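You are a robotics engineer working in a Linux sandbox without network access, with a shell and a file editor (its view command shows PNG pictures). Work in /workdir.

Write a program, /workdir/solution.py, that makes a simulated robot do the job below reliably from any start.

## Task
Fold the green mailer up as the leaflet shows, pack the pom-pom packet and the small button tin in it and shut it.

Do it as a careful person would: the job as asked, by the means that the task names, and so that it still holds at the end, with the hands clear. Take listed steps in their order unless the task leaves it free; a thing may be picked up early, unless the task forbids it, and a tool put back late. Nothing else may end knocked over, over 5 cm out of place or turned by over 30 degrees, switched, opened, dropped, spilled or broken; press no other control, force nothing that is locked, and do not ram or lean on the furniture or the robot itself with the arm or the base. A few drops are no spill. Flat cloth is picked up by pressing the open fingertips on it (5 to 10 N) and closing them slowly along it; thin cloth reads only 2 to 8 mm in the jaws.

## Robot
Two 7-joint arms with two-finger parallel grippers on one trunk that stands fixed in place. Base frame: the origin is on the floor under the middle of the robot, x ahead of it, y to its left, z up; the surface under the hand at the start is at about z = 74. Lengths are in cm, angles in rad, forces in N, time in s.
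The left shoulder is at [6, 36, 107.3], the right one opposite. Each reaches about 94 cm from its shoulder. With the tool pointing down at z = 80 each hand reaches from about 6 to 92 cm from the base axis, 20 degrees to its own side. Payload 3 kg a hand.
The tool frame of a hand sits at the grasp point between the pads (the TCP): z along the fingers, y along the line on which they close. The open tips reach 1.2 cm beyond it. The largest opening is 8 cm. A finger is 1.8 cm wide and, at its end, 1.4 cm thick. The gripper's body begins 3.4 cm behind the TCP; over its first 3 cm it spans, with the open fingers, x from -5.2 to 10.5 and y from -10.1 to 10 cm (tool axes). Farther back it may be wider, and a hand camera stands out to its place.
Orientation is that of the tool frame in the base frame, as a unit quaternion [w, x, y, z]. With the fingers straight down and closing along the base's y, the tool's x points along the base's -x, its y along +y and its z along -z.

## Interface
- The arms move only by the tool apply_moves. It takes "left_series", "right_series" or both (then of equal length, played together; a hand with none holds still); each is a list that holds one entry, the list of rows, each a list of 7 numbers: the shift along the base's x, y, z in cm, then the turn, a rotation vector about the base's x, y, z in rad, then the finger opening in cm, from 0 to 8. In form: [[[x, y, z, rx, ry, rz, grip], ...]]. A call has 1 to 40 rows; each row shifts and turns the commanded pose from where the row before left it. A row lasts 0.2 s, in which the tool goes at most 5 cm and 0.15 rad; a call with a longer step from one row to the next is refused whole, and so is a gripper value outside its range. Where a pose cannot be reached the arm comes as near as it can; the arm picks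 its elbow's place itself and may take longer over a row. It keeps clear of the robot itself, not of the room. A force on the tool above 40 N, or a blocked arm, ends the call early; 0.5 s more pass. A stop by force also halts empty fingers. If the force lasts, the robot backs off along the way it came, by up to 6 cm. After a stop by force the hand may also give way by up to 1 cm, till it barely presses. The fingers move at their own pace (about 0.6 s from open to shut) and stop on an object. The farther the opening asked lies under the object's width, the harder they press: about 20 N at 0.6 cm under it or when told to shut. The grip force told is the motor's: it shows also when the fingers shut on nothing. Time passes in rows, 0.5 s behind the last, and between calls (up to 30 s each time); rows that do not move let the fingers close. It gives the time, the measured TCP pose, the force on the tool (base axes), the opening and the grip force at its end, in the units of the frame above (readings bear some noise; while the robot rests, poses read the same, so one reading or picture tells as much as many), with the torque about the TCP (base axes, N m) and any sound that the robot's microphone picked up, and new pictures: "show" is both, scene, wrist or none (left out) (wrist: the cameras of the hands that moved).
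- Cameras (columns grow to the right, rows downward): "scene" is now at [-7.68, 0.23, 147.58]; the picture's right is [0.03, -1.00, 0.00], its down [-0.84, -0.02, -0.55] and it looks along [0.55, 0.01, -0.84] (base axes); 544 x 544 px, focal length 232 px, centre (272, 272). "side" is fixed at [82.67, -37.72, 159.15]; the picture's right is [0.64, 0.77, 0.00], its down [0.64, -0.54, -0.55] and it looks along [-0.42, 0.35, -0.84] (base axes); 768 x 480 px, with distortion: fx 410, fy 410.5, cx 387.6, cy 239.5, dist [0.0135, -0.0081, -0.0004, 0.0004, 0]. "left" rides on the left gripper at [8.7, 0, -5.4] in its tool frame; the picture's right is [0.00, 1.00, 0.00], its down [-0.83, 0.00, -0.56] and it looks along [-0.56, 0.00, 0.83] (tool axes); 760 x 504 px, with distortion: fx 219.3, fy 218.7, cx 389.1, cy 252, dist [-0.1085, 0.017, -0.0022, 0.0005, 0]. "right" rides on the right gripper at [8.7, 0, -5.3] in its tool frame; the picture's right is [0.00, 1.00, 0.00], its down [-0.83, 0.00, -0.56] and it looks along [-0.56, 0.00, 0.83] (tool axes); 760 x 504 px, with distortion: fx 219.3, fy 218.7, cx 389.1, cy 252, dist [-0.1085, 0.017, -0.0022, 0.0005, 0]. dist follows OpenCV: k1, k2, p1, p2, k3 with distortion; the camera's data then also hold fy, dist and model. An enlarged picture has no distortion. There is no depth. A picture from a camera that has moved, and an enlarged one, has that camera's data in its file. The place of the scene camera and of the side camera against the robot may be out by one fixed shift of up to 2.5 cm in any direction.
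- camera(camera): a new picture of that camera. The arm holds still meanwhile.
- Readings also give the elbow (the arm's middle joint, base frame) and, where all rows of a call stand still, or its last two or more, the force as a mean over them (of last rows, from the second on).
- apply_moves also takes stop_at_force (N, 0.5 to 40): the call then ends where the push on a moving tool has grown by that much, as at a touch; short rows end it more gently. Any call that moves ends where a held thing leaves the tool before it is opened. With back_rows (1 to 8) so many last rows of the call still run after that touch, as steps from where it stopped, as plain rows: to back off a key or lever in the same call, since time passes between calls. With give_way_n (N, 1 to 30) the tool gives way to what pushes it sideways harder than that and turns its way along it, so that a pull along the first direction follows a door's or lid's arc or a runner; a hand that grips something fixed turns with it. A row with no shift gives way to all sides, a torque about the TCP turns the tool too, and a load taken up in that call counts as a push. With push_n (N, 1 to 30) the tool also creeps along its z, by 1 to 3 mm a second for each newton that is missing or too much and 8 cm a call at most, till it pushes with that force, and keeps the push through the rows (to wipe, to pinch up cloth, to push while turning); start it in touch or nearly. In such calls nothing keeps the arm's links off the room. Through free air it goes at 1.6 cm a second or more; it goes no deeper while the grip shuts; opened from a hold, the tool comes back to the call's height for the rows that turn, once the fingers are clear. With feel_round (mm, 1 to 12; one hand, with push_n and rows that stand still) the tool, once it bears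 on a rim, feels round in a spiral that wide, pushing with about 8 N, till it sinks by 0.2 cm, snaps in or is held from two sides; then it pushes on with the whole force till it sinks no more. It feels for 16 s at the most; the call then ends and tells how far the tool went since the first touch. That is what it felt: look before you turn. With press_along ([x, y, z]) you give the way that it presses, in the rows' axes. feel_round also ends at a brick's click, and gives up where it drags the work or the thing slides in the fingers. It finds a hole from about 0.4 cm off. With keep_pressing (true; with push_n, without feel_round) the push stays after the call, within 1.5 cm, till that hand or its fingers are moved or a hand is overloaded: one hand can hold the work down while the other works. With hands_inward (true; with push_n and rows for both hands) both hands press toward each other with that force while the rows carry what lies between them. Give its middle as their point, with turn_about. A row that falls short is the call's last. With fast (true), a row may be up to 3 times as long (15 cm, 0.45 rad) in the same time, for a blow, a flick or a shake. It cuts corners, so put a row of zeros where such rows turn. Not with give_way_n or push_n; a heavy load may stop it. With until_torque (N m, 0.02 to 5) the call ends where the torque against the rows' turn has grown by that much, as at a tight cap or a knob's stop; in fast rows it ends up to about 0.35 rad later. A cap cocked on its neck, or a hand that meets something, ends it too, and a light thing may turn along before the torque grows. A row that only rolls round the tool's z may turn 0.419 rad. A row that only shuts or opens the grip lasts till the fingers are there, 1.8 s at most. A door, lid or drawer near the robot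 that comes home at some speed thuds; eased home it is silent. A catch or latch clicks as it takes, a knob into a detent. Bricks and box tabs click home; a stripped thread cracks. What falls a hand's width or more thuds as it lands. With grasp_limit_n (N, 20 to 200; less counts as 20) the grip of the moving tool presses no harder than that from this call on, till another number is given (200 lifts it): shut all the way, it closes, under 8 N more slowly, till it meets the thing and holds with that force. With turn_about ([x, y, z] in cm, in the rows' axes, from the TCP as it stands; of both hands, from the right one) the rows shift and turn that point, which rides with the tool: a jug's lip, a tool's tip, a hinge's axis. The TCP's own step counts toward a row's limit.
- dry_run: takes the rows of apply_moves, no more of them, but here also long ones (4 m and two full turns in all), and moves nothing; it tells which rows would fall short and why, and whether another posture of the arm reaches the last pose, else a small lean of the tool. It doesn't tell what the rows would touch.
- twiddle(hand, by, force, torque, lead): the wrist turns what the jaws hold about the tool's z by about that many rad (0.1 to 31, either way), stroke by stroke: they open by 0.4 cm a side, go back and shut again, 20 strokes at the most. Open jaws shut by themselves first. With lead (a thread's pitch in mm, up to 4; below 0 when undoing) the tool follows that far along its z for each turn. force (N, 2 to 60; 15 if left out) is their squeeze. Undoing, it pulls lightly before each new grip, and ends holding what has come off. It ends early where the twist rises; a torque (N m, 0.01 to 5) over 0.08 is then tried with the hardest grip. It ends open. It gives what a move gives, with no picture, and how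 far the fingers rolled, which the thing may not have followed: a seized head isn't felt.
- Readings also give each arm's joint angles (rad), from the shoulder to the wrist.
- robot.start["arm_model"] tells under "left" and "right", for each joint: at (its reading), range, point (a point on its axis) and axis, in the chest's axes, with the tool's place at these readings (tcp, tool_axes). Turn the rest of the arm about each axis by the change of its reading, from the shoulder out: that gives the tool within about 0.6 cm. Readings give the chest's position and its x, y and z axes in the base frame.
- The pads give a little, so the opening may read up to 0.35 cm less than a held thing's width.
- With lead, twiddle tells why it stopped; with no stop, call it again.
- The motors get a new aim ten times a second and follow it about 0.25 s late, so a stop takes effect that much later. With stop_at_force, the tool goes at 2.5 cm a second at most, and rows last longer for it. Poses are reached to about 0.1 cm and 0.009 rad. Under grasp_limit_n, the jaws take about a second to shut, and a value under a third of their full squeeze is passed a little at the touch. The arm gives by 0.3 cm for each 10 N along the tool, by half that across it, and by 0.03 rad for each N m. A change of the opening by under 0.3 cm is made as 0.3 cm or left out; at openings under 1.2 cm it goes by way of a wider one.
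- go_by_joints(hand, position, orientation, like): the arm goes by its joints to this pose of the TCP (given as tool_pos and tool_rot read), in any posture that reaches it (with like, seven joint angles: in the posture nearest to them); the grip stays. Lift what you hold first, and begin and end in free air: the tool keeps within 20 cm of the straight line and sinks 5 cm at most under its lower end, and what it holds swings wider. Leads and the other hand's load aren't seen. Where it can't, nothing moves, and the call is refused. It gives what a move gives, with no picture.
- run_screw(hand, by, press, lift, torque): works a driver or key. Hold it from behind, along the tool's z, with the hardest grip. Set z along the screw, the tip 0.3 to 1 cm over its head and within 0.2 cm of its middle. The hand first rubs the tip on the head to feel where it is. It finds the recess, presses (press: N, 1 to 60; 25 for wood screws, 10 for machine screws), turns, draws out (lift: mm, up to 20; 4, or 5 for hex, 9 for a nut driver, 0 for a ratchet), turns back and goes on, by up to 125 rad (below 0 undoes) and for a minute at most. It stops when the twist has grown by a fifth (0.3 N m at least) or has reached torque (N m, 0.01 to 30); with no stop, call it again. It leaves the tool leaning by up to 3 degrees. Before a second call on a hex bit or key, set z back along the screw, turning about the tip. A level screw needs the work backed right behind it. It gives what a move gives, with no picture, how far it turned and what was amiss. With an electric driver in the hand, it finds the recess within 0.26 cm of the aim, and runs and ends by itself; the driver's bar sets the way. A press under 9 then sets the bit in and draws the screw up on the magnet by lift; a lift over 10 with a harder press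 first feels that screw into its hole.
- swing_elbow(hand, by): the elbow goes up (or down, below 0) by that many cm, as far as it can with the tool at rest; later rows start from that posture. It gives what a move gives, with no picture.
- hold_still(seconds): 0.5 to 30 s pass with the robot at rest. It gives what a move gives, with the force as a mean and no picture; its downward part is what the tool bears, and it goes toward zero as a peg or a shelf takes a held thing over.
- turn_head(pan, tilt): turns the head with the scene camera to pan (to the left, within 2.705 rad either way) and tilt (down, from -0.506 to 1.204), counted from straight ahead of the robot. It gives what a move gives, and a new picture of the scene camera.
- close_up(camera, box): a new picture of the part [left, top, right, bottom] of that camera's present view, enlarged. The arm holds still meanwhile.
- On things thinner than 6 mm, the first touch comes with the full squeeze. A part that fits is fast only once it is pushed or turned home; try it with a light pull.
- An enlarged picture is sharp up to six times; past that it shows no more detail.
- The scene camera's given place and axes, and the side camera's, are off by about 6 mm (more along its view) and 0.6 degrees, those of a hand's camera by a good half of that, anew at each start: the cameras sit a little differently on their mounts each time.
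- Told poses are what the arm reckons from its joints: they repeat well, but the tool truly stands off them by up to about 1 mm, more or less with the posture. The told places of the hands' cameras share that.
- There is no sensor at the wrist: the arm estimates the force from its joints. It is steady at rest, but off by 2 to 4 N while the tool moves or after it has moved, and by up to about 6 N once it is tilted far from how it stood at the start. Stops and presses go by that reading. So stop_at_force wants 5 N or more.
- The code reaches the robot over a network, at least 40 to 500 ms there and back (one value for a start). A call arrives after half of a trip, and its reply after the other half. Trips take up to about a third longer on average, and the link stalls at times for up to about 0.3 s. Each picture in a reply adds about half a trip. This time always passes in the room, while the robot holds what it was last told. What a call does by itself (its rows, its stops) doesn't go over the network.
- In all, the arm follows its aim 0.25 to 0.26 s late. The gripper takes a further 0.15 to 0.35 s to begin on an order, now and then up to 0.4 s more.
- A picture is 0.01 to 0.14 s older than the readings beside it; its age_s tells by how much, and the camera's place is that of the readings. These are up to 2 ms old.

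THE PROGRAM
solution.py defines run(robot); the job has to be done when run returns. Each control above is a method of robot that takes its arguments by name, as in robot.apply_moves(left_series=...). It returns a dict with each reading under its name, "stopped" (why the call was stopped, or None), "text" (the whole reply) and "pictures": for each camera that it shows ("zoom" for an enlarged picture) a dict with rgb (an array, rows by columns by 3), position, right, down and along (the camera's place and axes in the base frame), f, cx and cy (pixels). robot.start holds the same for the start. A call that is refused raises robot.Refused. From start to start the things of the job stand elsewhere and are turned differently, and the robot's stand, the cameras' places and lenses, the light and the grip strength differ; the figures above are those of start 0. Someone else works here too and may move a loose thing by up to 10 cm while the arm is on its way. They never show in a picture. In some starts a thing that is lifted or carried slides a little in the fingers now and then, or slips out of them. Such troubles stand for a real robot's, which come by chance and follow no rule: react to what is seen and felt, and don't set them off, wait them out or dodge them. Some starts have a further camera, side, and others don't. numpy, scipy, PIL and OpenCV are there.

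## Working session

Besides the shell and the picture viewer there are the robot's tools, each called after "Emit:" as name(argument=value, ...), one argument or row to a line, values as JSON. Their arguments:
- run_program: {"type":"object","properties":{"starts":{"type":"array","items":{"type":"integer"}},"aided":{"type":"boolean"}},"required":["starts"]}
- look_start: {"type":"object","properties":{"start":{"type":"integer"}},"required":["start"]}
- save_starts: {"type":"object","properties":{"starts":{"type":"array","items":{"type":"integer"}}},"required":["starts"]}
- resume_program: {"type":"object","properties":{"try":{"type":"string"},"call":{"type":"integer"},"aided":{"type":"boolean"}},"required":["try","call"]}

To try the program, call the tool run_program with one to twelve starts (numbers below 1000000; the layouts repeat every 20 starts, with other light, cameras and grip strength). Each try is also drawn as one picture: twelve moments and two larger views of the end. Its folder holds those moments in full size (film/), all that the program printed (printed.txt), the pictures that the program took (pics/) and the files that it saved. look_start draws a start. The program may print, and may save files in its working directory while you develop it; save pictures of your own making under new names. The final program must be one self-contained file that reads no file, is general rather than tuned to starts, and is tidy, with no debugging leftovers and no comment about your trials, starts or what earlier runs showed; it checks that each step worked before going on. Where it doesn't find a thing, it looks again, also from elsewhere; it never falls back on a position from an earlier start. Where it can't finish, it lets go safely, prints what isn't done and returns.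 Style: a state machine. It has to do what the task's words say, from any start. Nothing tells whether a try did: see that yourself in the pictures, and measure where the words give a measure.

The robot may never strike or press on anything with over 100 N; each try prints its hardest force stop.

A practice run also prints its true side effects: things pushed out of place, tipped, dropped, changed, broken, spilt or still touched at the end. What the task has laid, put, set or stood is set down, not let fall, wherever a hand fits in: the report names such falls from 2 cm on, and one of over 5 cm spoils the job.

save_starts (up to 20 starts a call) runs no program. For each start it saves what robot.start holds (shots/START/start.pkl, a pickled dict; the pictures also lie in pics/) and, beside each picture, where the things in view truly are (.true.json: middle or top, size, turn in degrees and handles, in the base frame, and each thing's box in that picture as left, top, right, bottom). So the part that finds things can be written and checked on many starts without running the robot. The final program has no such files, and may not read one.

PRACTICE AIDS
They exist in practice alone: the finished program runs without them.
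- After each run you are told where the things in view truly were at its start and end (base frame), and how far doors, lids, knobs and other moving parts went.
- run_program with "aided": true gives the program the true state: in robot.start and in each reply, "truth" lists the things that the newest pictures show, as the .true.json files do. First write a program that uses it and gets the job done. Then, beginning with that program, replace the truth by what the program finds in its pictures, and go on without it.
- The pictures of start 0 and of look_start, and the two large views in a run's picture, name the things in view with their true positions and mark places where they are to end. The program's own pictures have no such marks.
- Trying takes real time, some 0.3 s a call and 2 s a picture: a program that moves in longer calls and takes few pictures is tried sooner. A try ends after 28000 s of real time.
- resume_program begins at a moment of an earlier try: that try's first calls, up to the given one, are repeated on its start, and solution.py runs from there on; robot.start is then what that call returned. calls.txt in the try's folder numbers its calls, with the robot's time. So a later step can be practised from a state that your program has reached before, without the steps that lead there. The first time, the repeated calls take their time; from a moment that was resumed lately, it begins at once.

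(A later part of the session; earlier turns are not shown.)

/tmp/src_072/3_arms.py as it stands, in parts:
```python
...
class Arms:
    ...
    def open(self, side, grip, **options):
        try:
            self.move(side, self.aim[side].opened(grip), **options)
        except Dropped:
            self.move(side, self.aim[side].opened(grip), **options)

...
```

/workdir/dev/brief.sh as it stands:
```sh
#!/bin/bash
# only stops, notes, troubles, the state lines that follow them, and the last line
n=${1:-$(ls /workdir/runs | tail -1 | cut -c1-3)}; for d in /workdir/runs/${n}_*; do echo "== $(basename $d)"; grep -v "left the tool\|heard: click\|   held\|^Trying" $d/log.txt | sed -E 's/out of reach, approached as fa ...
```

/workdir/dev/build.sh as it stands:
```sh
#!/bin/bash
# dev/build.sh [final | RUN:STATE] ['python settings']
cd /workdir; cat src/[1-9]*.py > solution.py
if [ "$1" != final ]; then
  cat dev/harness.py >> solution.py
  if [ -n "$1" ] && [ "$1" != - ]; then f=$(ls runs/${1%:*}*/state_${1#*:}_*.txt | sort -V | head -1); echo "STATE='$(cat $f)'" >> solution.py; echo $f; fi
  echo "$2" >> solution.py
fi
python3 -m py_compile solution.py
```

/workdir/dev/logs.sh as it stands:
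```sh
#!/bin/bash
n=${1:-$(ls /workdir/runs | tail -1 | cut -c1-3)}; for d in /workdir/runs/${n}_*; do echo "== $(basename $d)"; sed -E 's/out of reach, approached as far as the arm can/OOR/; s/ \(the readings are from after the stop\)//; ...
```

Emit:
run_program(
  starts=[21,24,33,34,27,36],
  aided=true,
)

```text
start 21: the program ran to its end; ended at 1022 s after 528 calls; force stops 0; side effects: none; picture: runs/073_start21/film.png
truly, at the start (base frame, cm): green mailer middle [39.3, 3.2, 74.1], turned -61.0 degrees; pom-pom packet middle [45.2, 46.1, 74.9], turned -170.0 degrees; green mailer inside top [39.7, 3.4, 74.3], turned -61.0 degrees; small button tin middle [37.2, -24.9, 74.9], turned 80.0 degrees; green mailer left lid wing middle [49.5, 21.0, 74.1], turned to 0.0 degrees (shut 90.0, open 0.0); green mailer right inner wall middle [48.8, -13.7, 74.1], turned to 0.0 degrees (shut 90.0, open 0.0); green mailer left back ear middle [41.3, 17.5, 74.1], turned to 0.0 degrees (shut 90.0, open 0.0); green mailer right wall top middle [47.2, -10.7, 74.1], turned to 0.0 degrees (shut 90.0, open 0.0); green mailer tuck flap middle [61.8, 15.8, 74.1], turned to -0.0 degrees (shut 90.0, open 0.0); green mailer lid middle [54.6, 11.8, 74.1], turned to -0.0 degrees (shut 90.0, open 0.0); green mailer right back ear middle [52.5, -2.6, 74.1], turned to 0.0 degrees (shut 90.0, open 0.0); green mailer right outer wall middle [45.5, -7.7, 74.1], turned to -0.0 degrees (shut 90.0, open 0.0); green mailer back wall middle [47.0, 7.5, 74.1], turned to -0.0 degrees (shut 90.0, open 0.0); green mailer left wall top middle [31.5, 17.2, 74.1], turned to 0.0 degrees (shut 90.0, open 0.0); green mailer left inner wall middle [29.9, 20.2, 74.1], turned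 to 0.0 degrees (shut 90.0, open 0.0); green mailer right lid wing middle [59.7, 2.6, 74.1], turned to 0.0 degrees (shut 90.0, open 0.0)
truly, at the end (base frame, cm): green mailer middle [52.3, 0.4, 74.1], turned -87.0 degrees; pom-pom packet middle [51.5, 3.1, 75.2], turned -176.0 degrees; green mailer inside top [52.7, 0.4, 74.3], turned -87.0 degrees; small button tin middle [52.4, -2.6, 75.2], turned 87.0 degrees; green mailer left wall top middle [51.8, 9.4, 80.5], turned to 88.9 degrees (shut 90.0, open 0.0); green mailer right wall top middle [52.8, -8.6, 80.5], turned to 82.2 degrees (shut 90.0, open 0.0); green mailer left outer wall middle [51.8, 9.7, 77.3], turned to 89.6 degrees (shut 90.0, open 0.0); green mailer left front ear middle [48.7, 9.2, 77.2], turned to 89.5 degrees (shut 90.0, open 0.0); green mailer left lid wing middle [52.0, 8.5, 77.9], turned to 92.1 degrees (shut 90.0, open 0.0); green mailer left inner wall middle [51.9, 9.0, 77.4], turned to 90.4 degrees (shut 90.0, open 0.0); green mailer right front ear middle [49.6, -8.8, 77.2], turned to 89.5 degrees (shut 90.0, open 0.0); green mailer right outer wall middle [52.8, -9.0, 77.3], turned to 89.6 degrees (shut 90.0, open 0.0); green mailer left back ear middle [54.9, 9.5, 77.1], turned to 89.5 degrees (shut 90.0, open 0.0); green mailer right inner wall middle [52.8, -8.3, 77.4], turned to 97.0 degrees (shut 90.0, open 0.0); green mailer right lid wing middle [52.8, -7.7, 77.9], turned to 93.8 degrees (shut 90.0, open 0.0); green mailer right back ear middle [55.9, -8.5, 77.1], turned to 89.5 degrees (shut 90.0, open 0.0)
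truly, parts that move: green mailer left lid wing turns from 90 (shut) to 0 (open) degrees: 0 at the start, -2.4 to 157.6 on the way, 92.1 at the end; green mailer right inner wall turns from 90 (shut) to 0 (open) degrees: 0 at the start, 0 to 109.9 on the way, 97 at the end; green mailer left back ear turns from 90 (shut) to 0 (open) degrees: 0 at the start, -40 to 153.9 on the way, 89.5 at the end; green mailer right wall top turns from 90 (shut) to 0 (open) degrees: 0 at the start, -0.2 to 98.7 on the way, 82.2 at the end; green mailer tuck flap turns from 90 (shut) to 0 (open) degrees: -0 at the start, -0 to 114.7 on the way, 88.4 at the end; green mailer lid turns from 90 (shut) to 0 (open) degrees: -0 at the start, -39.7 to 91.2 on the way, 91.2 at the end; green mailer right back ear turns from 90 (shut) to 0 (open) degrees: 0 at the start, -40 to 159.5 on the way, 89.5 at the end; green mailer right outer wall turns from 90 (shut) to 0 (open) degrees: -0 at the start, -0.3 to 90.4 on the way, 89.6 at the end

start 24: the program ran to its end; ended at 1072 s after 539 calls; force stops 0; side effects: none; picture: runs/073_start24/film.png
truly, at the start (base frame, cm): green mailer middle [62.1, 2.3, 74.1], turned 54.0 degrees; pom-pom packet middle [64.1, 29.1, 74.9], turned -32.0 degrees; green mailer inside top [61.8, 2.5, 74.3], turned 54.0 degrees; small button tin middle [64.0, -24.6, 74.9], turned -9.0 degrees; green mailer right lid wing middle [54.1, 21.0, 74.1], turned to 0.0 degrees (shut 90.0, open 0.0); green mailer right back ear middle [61.8, 16.6, 74.1], turned to 0.0 degrees (shut 90.0, open 0.0); end board middle [65.5, 50.3, 79.1], turned -90.0 degrees; green mailer left front ear middle [62.4, -12.1, 74.1], turned to -0.0 degrees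 (shut 90.0, open 0.0); green mailer tuck flap middle [41.3, 17.3, 74.1], turned to -0.0 degrees (shut 90.0, open 0.0); green mailer lid middle [48.0, 12.5, 74.1], turned to -0.0 degrees (shut 90.0, open 0.0); green mailer left wall top middle [52.7, -10.7, 74.1], turned to 0.0 degrees (shut 90.0, open 0.0); green mailer left inner wall middle [50.7, -13.5, 74.1], turned to 0.0 degrees (shut 90.0, open 0.0); green mailer left outer wall middle [54.8, -7.9, 74.1], turned to -0.0 degrees (shut 90.0, open 0.0); green mailer back wall middle [55.0, 7.4, 74.1], turned to -0.0 degrees (shut 90.0, open 0.0); green mailer right inner wall middle [73.5, 18.0, 74.1], turned to 0.0 degrees (shut 90.0, open 0.0); green mailer right wall top middle [71.5, 15.2, 74.1], turned to 0.0 degrees (shut 90.0, open 0.0)
truly, at the end (base frame, cm): green mailer middle [52.5, 0.0, 74.1], turned -88.0 degrees; pom-pom packet middle [52.7, 2.9, 75.2], turned 1.0 degrees; green mailer inside top [52.9, 0.0, 74.3], turned -88.0 degrees; small button tin middle [52.2, -2.9, 75.2], turned -8.0 degrees; green mailer left wall top middle [52.3, 9.0, 80.5], turned to 89.3 degrees (shut 90.0, open 0.0); green mailer right wall top middle [52.8, -9.0, 80.5], turned to 80.6 degrees (shut 90.0, open 0.0); green mailer left outer wall middle [52.2, 9.4, 77.3], turned to 89.6 degrees (shut 90.0, open 0.0); green mailer right front ear middle [49.6, -9.1, 77.2], turned to 89.5 degrees (shut 90.0, open 0.0); green mailer left front ear middle [49.1, 8.9, 77.2], turned to 89.5 degrees (shut 90.0, open 0.0); green mailer right outer wall middle [52.8, -9.3, 77.3], turned to 89.6 degrees (shut 90.0, open 0.0); green mailer left lid wing middle [52.4, 8.1, 77.9], turned to 92.3 degrees (shut 90.0, open 0.0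); green mailer left inner wall middle [52.3, 8.7, 77.4], turned to 90.0 degrees (shut 90.0, open 0.0); green mailer right inner wall middle [52.8, -8.6, 77.5], turned to 98.7 degrees (shut 90.0, open 0.0); green mailer right lid wing middle [52.8, -8.1, 77.9], turned to 92.1 degrees (shut 90.0, open 0.0); green mailer left back ear middle [55.3, 9.1, 77.1], turned to 89.5 degrees (shut 90.0, open 0.0); green mailer right back ear middle [55.9, -8.9, 77.1], turned to 89.5 degrees (shut 90.0, open 0.0)
truly, parts that move: green mailer right lid wing turns from 90 (shut) to 0 (open) degrees: 0 at the start, 0 to 157.8 on the way, 92.1 at the end; green mailer right back ear turns from 90 (shut) to 0 (open) degrees: 0 at the start, -39.7 to 156.2 on the way, 89.5 at the end; green mailer left front ear turns from 90 (shut) to 0 (open) degrees: -0 at the start, -42.3 to 142.1 on the way, 89.5 at the end; green mailer tuck flap turns from 90 (shut) to 0 (open) degrees: -0 at the start, -0 to 112 on the way, 88.4 at the end; green mailer lid turns from 90 (shut) to 0 (open) degrees: -0 at the start, -39.4 to 91.2 on the way, 91.2 at the end; green mailer left wall top turns from 90 (shut) to 0 (open) degrees: 0 at the start, -0.2 to 99.6 on the way, 89.3 at the end; green mailer left inner wall turns from 90 (shut) to 0 (open) degrees: 0 at the start, 0 to 108.7 on the way, 90 at the end; green mailer left outer wall turns from 90 (shut) to 0 (open) degrees: -0 at the start, -0.8 to 90.4 on the way, 89.6 at the end

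start 33: the program ran to its end; ended at 890 s after 432 calls; force stops 4, the hardest at 46 N; side effects: none; picture: runs/073_start33/film.png
truly, at the start (base frame, cm): green mailer middle [41.0, 3.8, 74.1], turned -109.0 degrees; pom-pom packet middle [35.8, 29.4, 74.9], turned 108.0 degrees; green mailer inside top [41.4, 3.7, 74.3], turned -109.0 degrees; small button tin middle [37.2, -32.4, 74.9], turned -41.0 degrees; green mailer right lid wing middle [54.0, -11.9, 74.1], turned to 0.0 degrees (shut 90.0, open 0.0); green mailer right back ear middle [45.4, -9.9, 74.1], turned to 0.0 degrees (shut 90.0, open 0.0); green mailer right wall top middle [35.7, -11.3, 74.1], turned to 0.0 degrees (shut 90.0, open 0.0); green mailer right inner wall middle [34.6, -14.5, 74.1], turned to 0.0 degrees (shut 90.0, open 0.0); green mailer lid middle [57.5, -1.9, 74.1], turned to -0.0 degrees (shut 90.0, open 0.0); green mailer right outer wall middle [36.9, -8.0, 74.1], turned to -0.0 degrees (shut 90.0, open 0.0); green mailer left inner wall middle [47.4, 22.1, 74.1], turned to 0.0 degrees (shut 90.0, open 0.0); green mailer back wall middle [49.3, 0.9, 74.1], turned to -0.0 degrees (shut 90.0, open 0.0); green mailer tuck flap middle [65.3, -4.7, 74.1], turned to -0.0 degrees (shut 90.0, open 0.0); green mailer left wall top middle [46.3, 18.9, 74.1], turned to 0.0 degrees (shut 90.0, open 0.0); green mailer left back ear middle [53.0, 11.8, 74.1], turned to 0.0 degrees (shut 90.0, open 0.0); green mailer left lid wing middle [61.0, 8.0, 74.1], turned to 0.0 degrees (shut 90.0, open 0.0)
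truly, at the end (base frame, cm): green mailer middle [53.3, 0.1, 74.1], turned -91.0 degrees; pom-pom packet middle [57.3, 33.4, 74.9], turned -124.0 degrees; green mailer inside top [53.7, 0.1, 74.3], turned -91.0 degrees; small button tin middle [57.4, -33.5, 74.9], turned -41.0 degrees; green mailer left inner wall middle [53.5, 11.9, 82.5], turned to 1.5 degrees (shut 90.0, open 0.0); green mailer right lid wing middle [58.9, -10.5, 86.0], turned to -0.1 degrees (shut 90.0, open 0.0); green mailer left lid wing middle [59.4, 10.5, 86.0], turned to -1.1 degrees (shut 90.0, open 0.0); green mailer left wall top middle [53.5, 13.3, 79.4], turned to 60.5 degrees (shut 90.0, open 0.0); green mailer right wall top middle [53.1, -8.9, 80.5], turned to 81.7 degrees (shut 90.0, open 0.0); green mailer left outer wall middle [53.5, 11.4, 76.6], turned to 51.1 degrees (shut 90.0, open 0.0); green mailer left front ear middle [50.3, 9.3, 77.2], turned to 86.7 degrees (shut 90.0, open 0.0); green mailer right front ear middle [50.0, -8.8, 77.2], turned to 89.5 degrees (shut 90.0, open 0.0); green mailer right outer wall middle [53.1, -9.2, 77.3], turned to 89.6 degrees (shut 90.0, open 0.0); green mailer right inner wall middle [53.1, -8.5, 77.5], turned to 97.6 degrees (shut 90.0, open 0.0); green mailer right back ear middle [56.3, -8.9, 77.2], turned to 89.5 degrees (shut 90.0, open 0.0); green mailer left back ear middle [56.7, 9.0, 77.2], turned to 92.2 degrees (shut 90.0, open 0.0)
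truly, parts that move: green mailer right lid wing turns from 90 (shut) to 0 (open) degrees: 0 at the start, -0.1 to 0 on the way, -0.1 at the end; green mailer right back ear turns from 90 (shut) to 0 (open) degrees: 0 at the start, -41.5 to 156.7 on the way, 89.5 at the end; green mailer right wall top turns from 90 (shut) to 0 (open) degrees: 0 at the start, -0.1 to 99.1 on the way, 81.7 at the end; green mailer right inner wall turns from 90 (shut) to 0 (open) degrees: 0 at the start, -0.1 to 109.3 on the way, 97.6 at the end; green mailer lid turns from 90 (shut) to 0 (open) degrees: -0 at the start, -1.2 to 10 on the way, 0.2 at the end; green mailer right outer wall turns from 90 (shut) to 0 (open) degrees: -0 at the start, -0 to 90.4 on the way, 89.6 at the end; green mailer left inner wall turns from 90 (shut) to 0 (open) degrees: 0 at the start, 0 to 10.2 on the way, 1.5 at the end; green mailer back wall turns from 90 (shut) to 0 (open) degrees: -0 at the start, -0 to 151.7 on the way, 88.8 at the end

start 34: the program ran to its end; ended at 1054 s after 512 calls; force stops 0; side effects: none; picture: runs/073_start34/film.png
truly, at the start (base frame, cm): green mailer middle [41.5, 1.4, 74.1], turned -90.0 degrees; pom-pom packet middle [45.9, 38.7, 74.9], turned 144.0 degrees; green mailer inside top [41.9, 1.4, 74.3], turned -90.0 degrees; small button tin middle [38.8, -35.1, 74.9], turned -34.0 degrees; green mailer left inner wall middle [41.6, 20.8, 74.1], turned to 0.0 degrees (shut 90.0, open 0.0); green mailer left wall top middle [41.6, 17.4, 74.1], turned to 0.0 degrees (shut 90.0, open 0.0); green mailer left outer wall middle [41.6, 13.9, 74.1], turned to -0.0 degrees (shut 90.0, open 0.0); green mailer left back ear middle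 [50.3, 12.9, 74.1], turned to 0.0 degrees (shut 90.0, open 0.0); green mailer left front ear middle [32.9, 13.0, 74.1], turned to -0.0 degrees (shut 90.0, open 0.0); green mailer left lid wing middle [59.1, 11.8, 74.1], turned to 0.0 degrees (shut 90.0, open 0.0); green mailer right back ear middle [50.1, -10.1, 74.1], turned to 0.0 degrees (shut 90.0, open 0.0); green mailer right lid wing middle [59.0, -9.2, 74.1], turned to 0.0 degrees (shut 90.0, open 0.0); green mailer right inner wall middle [41.4, -18.0, 74.1], turned to 0.0 degrees (shut 90.0, open 0.0); green mailer right wall top middle [41.4, -14.6, 74.1], turned to 0.0 degrees (shut 90.0, open 0.0); green mailer right outer wall middle [41.5, -11.1, 74.1], turned to -0.0 degrees (shut 90.0, open 0.0); green mailer back wall middle [50.4, 1.4, 74.1], turned to -0.0 degrees (shut 90.0, open 0.0)
truly, at the end (base frame, cm): green mailer middle [52.5, 0.9, 74.1], turned -88.0 degrees; pom-pom packet middle [51.6, 4.0, 75.2], turned -178.0 degrees; green mailer inside top [52.9, 0.9, 74.3], turned -88.0 degrees; small button tin middle [52.7, -2.0, 75.2], turned -38.0 degrees; green mailer left wall top middle [52.3, 9.9, 80.5], turned to 88.9 degrees (shut 90.0, open 0.0); green mailer right wall top middle [52.8, -8.1, 80.5], turned to 81.9 degrees (shut 90.0, open 0.0); green mailer left outer wall middle [52.3, 10.3, 77.3], turned to 89.6 degrees (shut 90.0, open 0.0); green mailer left front ear middle [49.1, 9.8, 77.2], turned to 89.5 degrees (shut 90.0, open 0.0); green mailer left inner wall middle [52.3, 9.6, 77.4], turned to 90.5 degrees (shut 90.0, open 0.0); green mailer left lid wing middle [52.4, 9.0, 77.9], turned to 94.1 degrees (shut 90.0, open 0.0); green mailer left back ear middle [55.4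, 10.0, 77.1], turned to 89.5 degrees (shut 90.0, open 0.0); green mailer right front ear middle [49.6, -8.2, 77.2], turned to 89.5 degrees (shut 90.0, open 0.0); green mailer right outer wall middle [52.8, -8.4, 77.3], turned to 89.6 degrees (shut 90.0, open 0.0); green mailer right inner wall middle [52.8, -7.7, 77.4], turned to 97.4 degrees (shut 90.0, open 0.0); green mailer right lid wing middle [52.8, -7.2, 77.9], turned to 92.7 degrees (shut 90.0, open 0.0); green mailer right back ear middle [55.9, -8.0, 77.1], turned to 89.5 degrees (shut 90.0, open 0.0)
truly, parts that move: green mailer left inner wall turns from 90 (shut) to 0 (open) degrees: 0 at the start, 0 to 110 on the way, 90.5 at the end; green mailer left wall top turns from 90 (shut) to 0 (open) degrees: 0 at the start, -0.2 to 99.5 on the way, 88.9 at the end; green mailer left outer wall turns from 90 (shut) to 0 (open) degrees: -0 at the start, -1 to 90.4 on the way, 89.6 at the end; green mailer left back ear turns from 90 (shut) to 0 (open) degrees: 0 at the start, -44.6 to 156 on the way, 89.5 at the end; green mailer left front ear turns from 90 (shut) to 0 (open) degrees: -0 at the start, -41.2 to 138.5 on the way, 89.5 at the end; green mailer left lid wing turns from 90 (shut) to 0 (open) degrees: 0 at the start, -3.9 to 160.8 on the way, 94.1 at the end; green mailer right back ear turns from 90 (shut) to 0 (open) degrees: 0 at the start, -44.6 to 159.4 on the way, 89.5 at the end; green mailer right lid wing turns from 90 (shut) to 0 (open) degrees: 0 at the start, 0 to 158.8 on the way, 92.7 at the end

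start 27: the program ran to its end; ended at 1078 s after 581 calls; force stops 0; side effects: none; picture: runs/073_start27/film.png
truly, at the start (base frame, cm): green mailer middle [49.4, 13.0, 74.1], turned -161.0 degrees; pom-pom packet middle [46.5, 32.6, 74.9], turned 130.0 degrees; green mailer inside top [49.6, 12.6, 74.3], turned -161.0 degrees; small button tin middle [39.8, -18.2, 74.9], turned -161.0 degrees; green mailer tuck flap middle [57.9, -11.3, 74.1], turned to -0.0 degrees (shut 90.0, open 0.0); green mailer left front ear middle [57.4, 24.9, 74.1], turned to -0.0 degrees (shut 90.0, open 0.0); green mailer left lid wing middle [65.1, -0.1, 74.1], turned to 0.0 degrees (shut 90.0, open 0.0); green mailer lid middle [55.2, -3.5, 74.1], turned to -0.0 degrees (shut 90.0, open 0.0); green mailer front wall middle [46.5, 21.2, 74.1], turned to 0.0 degrees (shut 90.0, open 0.0); mailer leaflet middle [84.3, 5.6, 87.3], turned -98.0 degrees; green mailer left outer wall middle [61.2, 17.1, 74.1], turned to -0.0 degrees (shut 90.0, open 0.0); green mailer left wall top middle [64.5, 18.2, 74.1], turned to 0.0 degrees (shut 90.0, open 0.0); green mailer left inner wall middle [67.8, 19.4, 74.1], turned to 0.0 degrees (shut 90.0, open 0.0); green mailer left back ear middle [63.1, 8.6, 74.1], turned to 0.0 degrees (shut 90.0, open 0.0); green mailer right lid wing middle [45.3, -7.0, 74.1], turned to 0.0 degrees (shut 90.0, open 0.0); green mailer back wall middle [52.3, 4.6, 74.1], turned to -0.0 degrees (shut 90.0, open 0.0)
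truly, at the end (base frame, cm): green mailer middle [52.7, 0.3, 74.1], turned -89.0 degrees; pom-pom packet middle [52.1, 3.3, 75.2], turned -180.0 degrees; green mailer inside top [53.1, 0.3, 74.3], turned -89.0 degrees; small button tin middle [53.1, -2.7, 75.2], turned -160.0 degrees; green mailer left wall top middle [52.6, 9.3, 80.5], turned to 87.1 degrees (shut 90.0, open 0.0); green mailer right wall top middle [52.8, -8.7, 80.5], turned to 82.3 degrees (shut 90.0, open 0.0); green mailer left outer wall middle [52.5, 9.6, 77.3], turned to 89.6 degrees (shut 90.0, open 0.0); green mailer left front ear middle [49.4, 9.2, 77.2], turned to 89.5 degrees (shut 90.0, open 0.0); green mailer right front ear middle [49.7, -8.8, 77.2], turned to 89.5 degrees (shut 90.0, open 0.0); green mailer right outer wall middle [52.8, -9.1, 77.3], turned to 89.6 degrees (shut 90.0, open 0.0); green mailer left lid wing middle [52.7, 8.4, 77.9], turned to 92.7 degrees (shut 90.0, open 0.0); green mailer left inner wall middle [52.6, 8.9, 77.4], turned to 92.3 degrees (shut 90.0, open 0.0); green mailer right inner wall middle [52.8, -8.4, 77.4], turned to 97.0 degrees (shut 90.0, open 0.0); green mailer right lid wing middle [52.9, -7.8, 77.9], turned to 92.4 degrees (shut 90.0, open 0.0); green mailer left back ear middle [55.6, 9.3, 77.1], turned to 89.5 degrees (shut 90.0, open 0.0); green mailer right back ear middle [55.9, -8.7, 77.1], turned to 89.5 degrees (shut 90.0, open 0.0)
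truly, parts that move: green mailer tuck flap turns from 90 (shut) to 0 (open) degrees: -0 at the start, -0 to 119.1 on the way, 88.4 at the end; green mailer left front ear turns from 90 (shut) to 0 (open) degrees: -0 at the start, -30.2 to 139.5 on the way, 89.5 at the end; green mailer left lid wing turns from 90 (shut) to 0 (open) degrees: 0 at the start, -2.7 to 158.9 on the way, 92.7 at the end; green mailer lid turns from 90 (shut) to 0 (open) degrees: -0 at the start, -39.3 to 91.2 on the way, 91.2 at the end; green mailer front wall turns from 90 (shut) to 0 (open) degrees: 0 at the start, 0 to 147.6 on the way, 89.2 at the end; green mailer left outer wall turns from 90 (shut) to 0 (open) degrees: -0 at the start, -1 to 90.4 on the way, 89.6 at the end; green mailer left wall top turns from 90 (shut) to 0 (open) degrees: 0 at the start, -0.2 to 99.6 on the way, 87.1 at the end; green mailer left inner wall turns from 90 (shut) to 0 (open) degrees: 0 at the start, 0 to 110.1 on the way, 92.3 at the end

start 36: the program ran to its end; ended at 873 s after 421 calls; force stops 4, the hardest at 41 N; side effects: none; picture: runs/073_start36/film.png
truly, at the start (base frame, cm): green mailer middle [53.7, -4.0, 74.1], turned -144.0 degrees; pom-pom packet middle [56.2, 21.6, 74.9], turned -4.0 degrees; green mailer inside top [54.0, -4.3, 74.3], turned -144.0 degrees; small button tin middle [46.4, -27.8, 74.9], turned -144.0 degrees; green mailer right lid wing middle [55.7, -24.3, 74.1], turned to 0.0 degrees (shut 90.0, open 0.0); green mailer right back ear middle [49.6, -17.8, 74.1], turned to 0.0 degrees (shut 90.0, open 0.0); green mailer left front ear middle [57.8, 9.8, 74.1], turned to -0.0 degrees (shut 90.0, open 0.0); green mailer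 lid middle [64.1, -18.0, 74.1], turned to -0.0 degrees (shut 90.0, open 0.0); green mailer back wall middle [59.0, -11.1, 74.1], turned to -0.0 degrees (shut 90.0, open 0.0); green mailer right outer wall middle [43.7, -11.4, 74.1], turned to -0.0 degrees (shut 90.0, open 0.0); green mailer right wall top middle [40.9, -13.5, 74.1], turned to -0.0 degrees (shut 90.0, open 0.0); green mailer tuck flap middle [69.0, -24.7, 74.1], turned to -0.0 degrees (shut 90.0, open 0.0); green mailer right inner wall middle [38.1, -15.5, 74.1], turned to -0.0 degrees (shut 90.0, open 0.0); green mailer front wall middle [48.5, 3.1, 74.1], turned to 0.0 degrees (shut 90.0, open 0.0); green mailer left outer wall middle [63.8, 3.5, 74.1], turned to -0.0 degrees (shut 90.0, open 0.0); green mailer left wall top middle [66.6, 5.5, 74.1], turned to 0.0 degrees (shut 90.0, open 0.0)
truly, at the end (base frame, cm): green mailer middle [53.2, 0.6, 74.1], turned -86.0 degrees; pom-pom packet middle [56.8, 33.3, 74.9], turned 55.0 degrees; green mailer inside top [53.6, 0.6, 74.3], turned -86.0 degrees; small button tin middle [57.0, -33.5, 74.9], turned -144.0 degrees; green mailer right inner wall middle [54.1, -11.6, 82.6], turned to 3.0 degrees (shut 90.0, open 0.0); green mailer left lid wing middle [59.2, 11.6, 85.9], turned to -1.3 degrees (shut 90.0, open 0.0); green mailer right wall top middle [54.1, -12.6, 79.4], turned to 53.4 degrees (shut 90.0, open 0.0); green mailer right lid wing middle [60.6, -9.4, 85.9], turned to -1.4 degrees (shut 90.0, open 0.0); green mailer left inner wall middle [51.9, 20.0, 74.2], turned to 0.1 degrees (shut 90.0, open 0.0); green mailer left wall top middle [52.1, 16.5, 74.2], turned to 0.0 degrees (shut 90.0, open 0.0); green mailer left front ear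 middle [49.3, 9.8, 77.2], turned to 79.0 degrees (shut 90.0, open 0.0); green mailer right outer wall middle [54.0, -10.7, 76.6], turned to 50.5 degrees (shut 90.0, open 0.0); green mailer right front ear middle [50.6, -8.8, 77.2], turned to 85.2 degrees (shut 90.0, open 0.0); green mailer left outer wall middle [52.3, 13.1, 74.2], turned to 0.4 degrees (shut 90.0, open 0.0); green mailer left back ear middle [56.0, 9.9, 77.4], turned to 88.3 degrees (shut 90.0, open 0.0); green mailer tuck flap middle [60.4, 1.1, 94.2], turned to 1.4 degrees (shut 90.0, open 0.0)
truly, parts that move: green mailer right lid wing turns from 90 (shut) to 0 (open) degrees: 0 at the start, -5 to 0.5 on the way, -1.4 at the end; green mailer right back ear turns from 90 (shut) to 0 (open) degrees: 0 at the start, -43.5 to 161.3 on the way, 94.5 at the end; green mailer left front ear turns from 90 (shut) to 0 (open) degrees: -0 at the start, -41.8 to 136.8 on the way, 79 at the end; green mailer lid turns from 90 (shut) to 0 (open) degrees: -0 at the start, -1.7 to 9.2 on the way, 0.9 at the end; green mailer back wall turns from 90 (shut) to 0 (open) degrees: -0 at the start, -0 to 152.2 on the way, 84.8 at the end; green mailer right outer wall turns from 90 (shut) to 0 (open) degrees: -0 at the start, -2.8 to 90.4 on the way, 50.5 at the end; green mailer right wall top turns from 90 (shut) to 0 (open) degrees: -0 at the start, -0.2 to 92.6 on the way, 53.4 at the end; green mailer tuck flap turns from 90 (shut) to 0 (open) degrees: -0 at the start, -0 to 4.5 on the way, 1.4 at the end
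```

```bash
cd /workdir; dev/brief.sh 073; grep -h "side view\|held" runs/073*/log.txt
```

```text
== 073_start21
  #126 NOTE right hand OOR: row 4 (row 4: the arm would meet the robot's body; short by 0.9 cm and 0.0 rad)
4 [111] raise the front wall t=216 F25 e37 m15r4 (31.2,3.3,5.1) err(-0.0,0.1,0.1)  ~88 
    side view q1.00 (52.3,0.5,2.9) lid~102 back 88
21 [479] shut the lid t=1022 F14 e36 m25r4 (52.6,0.1,2.9) err(0.3,-0.3,-0.1) Lw=92 Rw=94 back=91 front=89 Lbe=90 Rbe=90 Lfe=90 Rfe=90 Lo=90 Ro=90 Lt=89 Rt=82 Li=90 Ri=97 
The mailer is folded, packed and shut.
== 073_start24
    side view q1.00 (52.5,0.3,2.3) lid~102 back 88
21 [490] shut the lid t=1072 F16 e36 m24r4 (52.6,-0.3,1.6) err(0.1,-0.3,-0.4) Lw=92 Rw=92 back=91 front=89 Lbe=90 Rbe=90 Lfe=90 Rfe=90 Lo=90 Ro=90 Lt=89 Rt=81 Li=90 Ri=99 
The mailer is folded, packed and shut.
== 073_start27
  !! Trouble the button tin isn't under the hand pack:1303 pick:1242
17 [438] pack the button tin t=834 F2 e36 m26l4 (53.2,0.0,-0.2) err(0.3,0.0,-0.2) back=89 front=90 Lbe=90 Rbe=90 Lfe=90 Rfe=90 Lo=90 Ro=90 Lt=88 Rt=82 Li=92 Ri=97 
    side view q1.00 (52.6,0.3,1.1) lid~102 back 88
21 [531] shut the lid t=1078 F16 e36 m25r4 (53.3,0.0,0.0) err(0.6,-0.3,-1.0) Lw=93 Rw=92 back=91 front=89 Lbe=90 Rbe=90 Lfe=90 Rfe=90 Lo=90 Ro=90 Lt=87 Rt=82 Li=92 Ri=97 
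The mailer is folded, packed and shut.
== 073_start33
  #325 STOP row 3 (left hand): LIMIT 46 N 
  !! Trouble row 3 (left hand): LIMIT 46 N; the play:1049 move:1040 move:556 move_both:543
15 [317] lock the left inner wall t=657 F37 e32 m22l4 (52.4,0.0,-0.1) err(0.0,-0.2,-0.1) back=88 front=90 Lbe=92 Rbe=90 Lfe=90 Rfe=90 Lo=90 Ro=90 Lt=86 Rt=82 Li=7 Ri=98 ~45 
  #358 STOP row 5 (left hand): LIMIT 40 N 
  !! Trouble row 5 (left hand): LIMIT 40 N; the play:1049 move:1040 move:556 move_both:543
15 [351] lock the left inner wall t=730 F20 e32 m21l4 (52.7,-0.0,-1.1) err(0.1,-0.1,-0.1) back=88 front=90 Lbe=92 Rbe=90 Lfe=89 Rfe=90 Lo=81 Ro=90 Lt=96 Rt=82 Li=4 Ri=98 ~97 
  #361 NOTE left hand OOR: row 4 (row 4: the arm would meet the other arm; short by 0.7 cm and 0.0 rad)
While standing clear: the left hand can't reach
14 [366] raise the left outer wall t=783 F5 e33 m26l4 (53.0,-0.1,-1.4) err(0.2,-0.3,-0.4) back=89 front=90 Lbe=92 Rbe=90 Lfe=86 Rfe=90 Ro=90 Rt=82 Ri=98 ~90 ~97 
  #392 STOP row 2 (left hand): LIMIT 42 N 
  !! Trouble row 2 (left hand): LIMIT 42 N; the play:1049 move:1040 move:556 move_both:543
15 [384] lock the left inner wall t=804 F37 e32 m21l4 (53.0,-0.1,-1.4) err(0.0,-0.2,-0.4) back=89 front=90 Lbe=92 Rbe=90 Lfe=87 Rfe=90 Lo=58 Ro=90 Lt=102 Rt=82 Li=7 Ri=98 ~97 
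  #395 NOTE left hand OOR: row 4 (row 4: the arm would meet the other arm; short by 0.6 cm and 0.0 rad)
While standing clear: the left hand can't reach
14 [400] raise the left outer wall t=857 F8 e33 m26l4 (53.4,-0.1,-1.5) err(0.2,-0.2,-0.5) back=89 front=90 Lbe=92 Rbe=90 Lfe=86 Rfe=90 Lo=48 Ro=90 Rt=82 Ri=98 ~90 ~97 
  #425 STOP row 5 (left hand): LIMIT 40 N 
  !! Trouble row 5 (left hand): LIMIT 40 N; the play:1049 move:1040 move:556 move_both:543
15 [418] lock the left inner wall t=877 F16 e32 m21l4 (53.4,-0.1,-1.5) err(0.1,-0.2,-0.5) back=89 front=90 Lbe=92 Rbe=90 Lfe=87 Rfe=90 Lo=57 Ro=90 Lt=103 Rt=82 Li=7 Ri=98 ~97 
  #428 NOTE left hand OOR: row 4 (row 4: the arm would meet the other arm; short by 0.9 cm and 0.0 rad)
While standing clear: the left hand can't reach
Not done: lock the left inner wall; pack the pom-pom packet; pack the button tin; fold the right wing; fold the left wing; fold the tuck flap; shut the lid
== 073_start34
  #112 NOTE right hand OOR: row 4 (row 4: the arm would meet the robot's body; short by 0.9 cm and 0.0 rad)
4 [98] raise the front wall t=215 F26 e37 m10r4 (31.3,-1.3,-0.3) err(-0.1,0.1,-0.3) front=88 Rfe=-20 ~91 
    side view q1.00 (52.4,1.2,1.8) lid~99 back 88
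21 [463] shut the lid t=1054 F19 e36 m25r4 (52.8,0.8,1.6) err(0.3,-0.1,-0.4) Lw=94 Rw=93 back=91 front=89 Lbe=90 Rbe=90 Lfe=90 Rfe=90 Lo=90 Ro=90 Lt=89 Rt=82 Li=90 Ri=97 
The mailer is folded, packed and shut.
== 073_start36
  #292 STOP row 5 (right hand): LIMIT 40 N 
  !! Trouble row 5 (right hand): LIMIT 40 N; th play:1049 move:1040 move:556 move_both:543
13 [285] lock the right inner wall t=577 F17 e36 m21r4 (52.4,0.4,1.2) err(-0.0,0.2,0.2) back=83 front=90 Lbe=88 Rbe=95 Lfe=79 Rfe=90 Ro=90 Rt=83 Ri=10 ~45 
  #332 STOP row 5 (right hand): LIMIT 41 N 
  !! Trouble row 5 (right hand): LIMIT 41 N; th play:1049 move:1040 move:556 move_both:543
13 [325] lock the right inner wall t=671 F22 e36 m21r4 (52.8,0.6,2.7) err(0.1,0.3,0.7) back=84 front=90 Lbe=88 Rbe=95 Lfe=79 Rfe=90 Ro=90 Rt=88 Ri=4 ~99 
  #335 NOTE right hand OOR: row 4 (row 4: the arm would meet the other arm; short by 1.4 cm and 0.0 rad)
While standing clear: the right hand can't reach
12 [340] raise the right outer wall t=745 F9 e34 m26l4 (53.0,0.7,3.7) err(0.2,0.4,0.7) back=83 front=90 Lbe=88 Rbe=94 Lfe=79 Rfe=87 Ro=50 ~84 ~99 
  #373 STOP row 5 (right hand): LIMIT 40 N 
  !! Trouble row 5 (right hand): LIMIT 40 N; th play:1049 move:1040 move:556 move_both:543
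13 [366] lock the right inner wall t=765 F20 e36 m21r4 (53.0,0.7,3.7) err(-0.0,0.3,0.7) back=84 front=90 Lbe=88 Rbe=96 Lfe=79 Rfe=89 Ro=88 Rt=90 Ri=4 ~99 
  #376 NOTE right hand OOR: row 4 (row 4: the arm would meet the other arm; short by 0.9 cm and 0.0 rad)
While standing clear: the right hand can't reach
12 [381] raise the right outer wall t=840 F6 e35 m26l4 (53.3,0.9,4.7) err(0.2,0.3,0.7) back=83 front=90 Lbe=88 Rbe=94 Lfe=79 Rfe=87 Ro=51 ~84 ~99 
  #414 STOP row 5 (right hand): LIMIT 40 N 
  !! Trouble row 5 (right hand): LIMIT 40 N; th play:1049 move:1040 move:556 move_both:543
13 [407] lock the right inner wall t=860 F21 e36 m21r4 (53.3,0.9,4.7) err(-0.0,0.3,0.7) back=85 front=90 Lbe=88 Rbe=100 Lfe=79 Rfe=89 Ro=79 Rt=93 Ri=9 ~99 
  #417 NOTE right hand OOR: row 4 (row 4: the arm would meet the other arm; short by 1.0 cm and 0.0 rad)
While standing clear: the right hand can't reach
Not done: lock the right inner wall; raise the left outer wall; lock the left inner wall; pack the pom-pom packet; pack the button tin; fold the right wing; fold the left wing; fold the tuck flap; shu
  #309 STOP stopped in row 3 (right hand): the held thing left the tool; the commanded pose is now the measured one
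   held: in box [0.93 3.01] 0 [-0.92  2.84  1.2 ]
   held: in box [-0.67 -3.04] -75 [-0.44 -3.13  1.2 ]
    side view q1.00 (52.3,0.5,2.9) lid~102 back 88
  #330 STOP stopped in row 5 (right hand): the held thing left the tool; the commanded pose is now the measured one
  #367 STOP stopped in row 3 (left hand): the held thing left the tool; the commanded pose is now the measured one
   held: in box [0.52 2.78] 2 [0.1  2.84 1.2 ]
   held: in box [-0.6  -3.24] -78 [-0.56 -3.35  1.2 ]
    side view q1.00 (52.5,0.3,2.3) lid~102 back 88
  #347 STOP stopped in row 3 (right hand): the held thing left the tool; the commanded pose is now the measured one
  #389 STOP stopped in row 3 (left hand): the held thing left the tool; the commanded pose is now the measured one
   held: in box [1.1  3.14] 0 [-0.8   3.01  1.2 ]
   held: in box None None [ 10.74 -32.99   0.9 ]
   held: in box [-0.33 -3.15] -71 [ 0.13 -3.13  1.2 ]
    side view q1.00 (52.6,0.3,1.1) lid~102 back 88
  #280 STOP stopped in row 3 (right hand): the held thing left the tool; the commanded pose is now the measured one
  #295 STOP stopped in row 3 (right hand): the held thing left the tool; the commanded pose is now the measured one
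  #305 STOP stopped in row 4 (right hand): the held thing left the tool; the commanded pose is now the measured one
   held: in box [1.82 2.88] 0 [-0.94  2.91  1.2 ]
   held: in box [-0.41 -2.96] -69 [-0.12 -3.1   1.2 ]
    side view q1.00 (52.4,1.2,1.8) lid~99 back 88
```

```bash
cd /workdir; dev/build.sh 073_start36:13 'UNTIL=13;VERBOSE=True;PEEK=True;TRIES=1
_sc=Job.stand_clear
def sc(self):
    for c in ("right","left"): self.robot.camera(camera=c)
    self.zoom(self.mailer.world((0,-6,6)),14)
    raise SystemExit
Job.stand_clear=sc'; grep -v "left the tool" runs/073_start36/log.txt | sed -n 9,14p | cut -c1-220;  grep -v "left the tool" runs/073_start33/log.txt | sed -n 10,18p | cut -c1-220
```

```text
runs/073_start36/state_13_285.txt
8 [197] turn in the right back ear t=394 F14 e34 m26l4 (52.1,0.1,-0.2) err(0.1,0.3,0.8) back=71 front=88 Lbe=-19 Lfe=-20 Rfe=-20 ~71 ~88 ~96 
9 [217] turn in the right front ea t=419 F2 e36 m26r4 (52.2,0.1,0.1) err(0.1,0.3,0.1) back=72 front=78 Lbe=-18 Lfe=-20 ~72 ~80 ~84 
10 [226] turn in the left back ear t=467 F17 e36 m26l4 (52.1,0.1,0.5) err(0.1,0.3,0.5) back=69 front=78 Rbe=94 Lfe=-20 Rfe=82 ~69 ~80 ~89 
11 [248] turn in the left front ear t=492 F3 e35 m26l4 (52.1,0.1,0.4) err(0.1,0.3,0.4) back=69 front=78 Rbe=94 Rfe=82 ~69 ~80 ~78 
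12 [257] raise the right outer wall t=558 F11 e36 m26l4 (52.4,0.4,1.2) err(0.2,0.4,0.2) back=83 front=90 Lbe=88 Rbe=94 Lfe=79 Rfe=86 Ro=45 ~84 ~45 
  #292 STOP stopped in row 5 (right hand): the force on the tool passed its limit at 40 N (the readings are from after the
9 [202] turn in the right front ea t=405 F4 e36 m26r4 (52.1,0.0,-0.1) err(0.1,-0.2,-0.1) back=71 front=78 Lbe=-18 Lfe=-20 ~72 ~79 ~78 
10 [211] turn in the left back ear t=453 F18 e36 m26l4 (51.9,0.1,0.4) err(0.1,-0.2,0.4) back=68 front=78 Rbe=92 Lfe=-20 Rfe=80 ~68 ~80 ~93 
11 [233] turn in the left front ear t=479 F4 e36 m26l4 (52.0,0.0,0.1) err(0.1,-0.2,0.1) back=68 front=78 Rbe=92 Rfe=80 ~68 ~80 ~81 
12 [242] raise the right outer wall t=545 F8 e36 m26l4 (52.3,0.3,-0.2) err(0.2,-0.1,-0.2) back=83 front=90 Lbe=92 Rbe=91 Lfe=82 Rfe=86 Ro=43 ~84 ~43 
  #291 NOTE heard: click, click
13 [270] lock the right inner wall t=598 F10 e36 m21r4 (52.2,0.2,0.1) err(0.1,-0.1,0.1) back=88 front=89 Lbe=92 Rbe=90 Lfe=81 Rfe=90 Ro=90 Rt=81 Ri=98 ~89 
14 [299] raise the left outer wall t=636 F6 e33 m26l4 (52.4,0.0,-0.1) err(0.1,-0.3,-0.1) back=88 front=90 Lbe=92 Rbe=90 Lfe=86 Rfe=90 Ro=90 Rt=82 Ri=98 ~89 ~45 
  #325 STOP stopped in row 3 (left hand): the force on the tool passed its limit at 46 N (the readings are from after the 
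  !! Trouble stopped in row 3 (left hand): the force on the tool passed its limit at 46 N (the readings are from after the stop); the play:1049 move:1040 move:556 move_both:543
```

Emit:
resume_program(
  try="073_start36",
  call=285,
  aided=true,
)

```text
start 36: the program ran to its end; ended at 578 s after 11 calls; force stops 1, the hardest at 43 N; side effects: kit mailer front is still touched; kit mailer right side is still touched; kit mailer right roll is still touched; kit mailer right inner is still touched; picture: runs/074_start36/film.png
truly, at the start (base frame, cm): green mailer middle [53.7, -4.0, 74.1], turned -144.0 degrees; pom-pom packet middle [56.2, 21.6, 74.9], turned -4.0 degrees; green mailer inside top [54.0, -4.3, 74.3], turned -144.0 degrees; small button tin middle [46.4, -27.8, 74.9], turned -144.0 degrees; green mailer right lid wing middle [55.7, -24.3, 74.1], turned to 0.0 degrees (shut 90.0, open 0.0); green mailer right back ear middle [49.6, -17.8, 74.1], turned to 0.0 degrees (shut 90.0, open 0.0); green mailer left front ear middle [57.8, 9.8, 74.1], turned to -0.0 degrees (shut 90.0, open 0.0); green mailer lid middle [64.1, -18.0, 74.1], turned to -0.0 degrees (shut 90.0, open 0.0); green mailer back wall middle [59.0, -11.1, 74.1], turned to -0.0 degrees (shut 90.0, open 0.0); green mailer right outer wall middle [43.7, -11.4, 74.1], turned to -0.0 degrees (shut 90.0, open 0.0); green mailer right wall top middle [40.9, -13.5, 74.1], turned to -0.0 degrees (shut 90.0, open 0.0); green mailer tuck flap middle [69.0, -24.7, 74.1], turned to -0.0 degrees (shut 90.0, open 0.0); green mailer right inner wall middle [38.1, -15.5, 74.1], turned to -0.0 degrees (shut 90.0, open 0.0); green mailer front wall middle [48.5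, 3.1, 74.1], turned to 0.0 degrees (shut 90.0, open 0.0); green mailer left outer wall middle [63.8, 3.5, 74.1], turned to -0.0 degrees (shut 90.0, open 0.0); green mailer left wall top middle [66.6, 5.5, 74.1], turned to 0.0 degrees (shut 90.0, open 0.0)
truly, at the end (base frame, cm): green mailer middle [52.4, 0.2, 74.1], turned -89.0 degrees; pom-pom packet middle [56.8, 33.3, 74.9], turned 55.0 degrees; green mailer inside top [52.8, 0.2, 74.3], turned -89.0 degrees; small button tin middle [57.0, -33.5, 74.9], turned -144.0 degrees; green mailer right inner wall middle [52.5, -5.4, 80.2], turned to 8.8 degrees (shut 90.0, open 0.0); green mailer right wall top middle [52.5, -8.8, 80.5], turned to 85.6 degrees (shut 90.0, open 0.0); green mailer left front ear middle [49.0, 9.6, 77.2], turned to 79.2 degrees (shut 90.0, open 0.0); green mailer right front ear middle [49.4, -8.9, 77.2], turned to 89.8 degrees (shut 90.0, open 0.0); green mailer right outer wall middle [52.5, -9.1, 77.3], turned to 90.3 degrees (shut 90.0, open 0.0); green mailer right back ear middle [56.0, -8.6, 77.4], turned to 94.5 degrees (shut 90.0, open 0.0); green mailer front wall middle [46.7, 0.1, 77.3], turned to 89.7 degrees (shut 90.0, open 0.0); green mailer left back ear middle [55.7, 9.3, 77.4], turned to 88.5 degrees (shut 90.0, open 0.0); green mailer left outer wall middle [52.2, 12.7, 74.2], turned to 0.4 degrees (shut 90.0, open 0.0); green mailer right lid wing middle [59.4, -10.3, 85.9], turned to 0.5 degrees (shut 90.0, open 0.0); green mailer back wall middle [58.4, 0.3, 77.3], turned to 83.5 degrees (shut 90.0, open 0.0); green mailer lid middle [59.3, 0.3, 85.9], turned to 0.8 degrees (shut 90.0, open 0.0)
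truly, parts that move: green mailer right lid wing turns from 90 (shut) to 0 (open) degrees: 0 at the start, 0 to 0.5 on the way, 0.5 at the end; green mailer right back ear turns from 90 (shut) to 0 (open) degrees: 0 at the start, -43.5 to 161.3 on the way, 94.5 at the end; green mailer left front ear turns from 90 (shut) to 0 (open) degrees: -0 at the start, -41.8 to 136.8 on the way, 79.2 at the end; green mailer lid turns from 90 (shut) to 0 (open) degrees: -0 at the start, -1.7 to 9.2 on the way, 0.8 at the end; green mailer back wall turns from 90 (shut) to 0 (open) degrees: -0 at the start, -0 to 152.2 on the way, 83.5 at the end; green mailer right outer wall turns from 90 (shut) to 0 (open) degrees: -0 at the start, -2.8 to 90.7 on the way, 90.3 at the end; green mailer right wall top turns from 90 (shut) to 0 (open) degrees: -0 at the start, -0.2 to 85.9 on the way, 85.6 at the end; green mailer tuck flap turns from 90 (shut) to 0 (open) degrees: -0 at the start, -0 to 4.2 on the way, 1.5 at the end
```

```bash
cd /workdir; dev/logs.sh 074 | cut -c1-200; ls runs/074_start36/pics | tail -5; python3 - <<'E'
from PIL import Image
import glob
fs=sorted(glob.glob('/workdir/runs/074_start36/pics/*.png'))[-3:]
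ims=[Image.open(f).convert('RGB') for f in fs]
ims=[i.resize((int(i.width*500/i.height),500)) for i in ims]
s=Image.new('RGB',(sum(i.width for i in ims),500)); x=0
for i in ims: s.paste(i,(x,0)); x+=i.width
s.save('/tmp/s.png')
E
```

```text
== 074_start36
   #286 go_by r [ 52.59 -26.89  98.73] F[-1  0  0] g8.01 q[13,-11,-2,151,-10,21,18] e-36  
   #287 apply r [ 52.58 -26.9   98.73] F[-1  0  0] g4.9 q[13,-11,-2,151,-10,21,18] e-36 back=83 front=90 Lbe=88 Rbe=94 Lfe=79 Rfe=86 Ro=45 
   #288 apply r [ 50.8  -23.73  81.7 ] F[ 2 -7  7] g4.79 q[29,19,-24,144,-71,-7,79] e-30 back=83 front=90 Lbe=88 Lfe=79 Rfe=86 Ro=41 
   #289 apply r [ 49.56 -13.03  86.61] F[0 0 1] g4.9 q[26,10,-3,145,-47,8,68] e-30 back=82 front=90 Lbe=88 Rbe=94 Lfe=79 Rfe=89 Ro=88 Rt=5 Ri=5 
   #290 apply r [50.11 -6.93 82.47] F[0 0 2] g4.9 q[34,21,-5,136,-52,8,79] e-26 back=82 front=90 Lbe=88 Rbe=94 Lfe=79 Rfe=90 Ro=90 Rt=77 Ri=10 
   #291 apply r [50.27 -6.69 81.91] F[-4 -5 14] g4.96 q[34,22,-5,135,-52,8,80] e-26 back=83 front=90 Lbe=88 Rbe=95 Lfe=79 Rfe=90 Ro=90 Rt=82 Ri=12 
   #292 apply r [50.45 -6.78 81.82] F[-11  -5  36] g4.65 q[24,22,5,134,-39,14,67] e-27 back=83 front=90 Lbe=88 Rbe=95 Lfe=79 Rfe=100 Ro=91 Rt=83 Ri=11 
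  #293 STOP stopped in row 2 (right hand): the force on the tool passed its limit at 43 N (the readings are from after the
   #293 apply r [50.56 -6.78 81.85] F[0 0 3] g5.63 q[24,22,6,134,-39,16,66] e-27 back=83 front=90 Lbe=88 Rbe=94 Lfe=79 Rfe=93 Ro=90 Rt=85 Ri=9 
  !! Trouble stopped in row 2 (right hand): the force on the tool passed its limit at 43 N; th play:1049 move:1040 move:556 move_both:543
13 [285] lock the right inner wall t=578 F38 e36 m22r4 (52.4,0.4,1.2) err(-0.0,0.2,0.2) back=83 front=90 Lbe=88 Rbe=94 Lfe=79 Rfe=93 Ro=90 Rt=85 Ri=9 ~45 
Trying to lock the right inner wall: stopped in row 2 (right hand): the force on the tool passed its limit at 43 N
340_right.png
341_left.json
341_left.png
342_zoom.json
342_zoom.png
```

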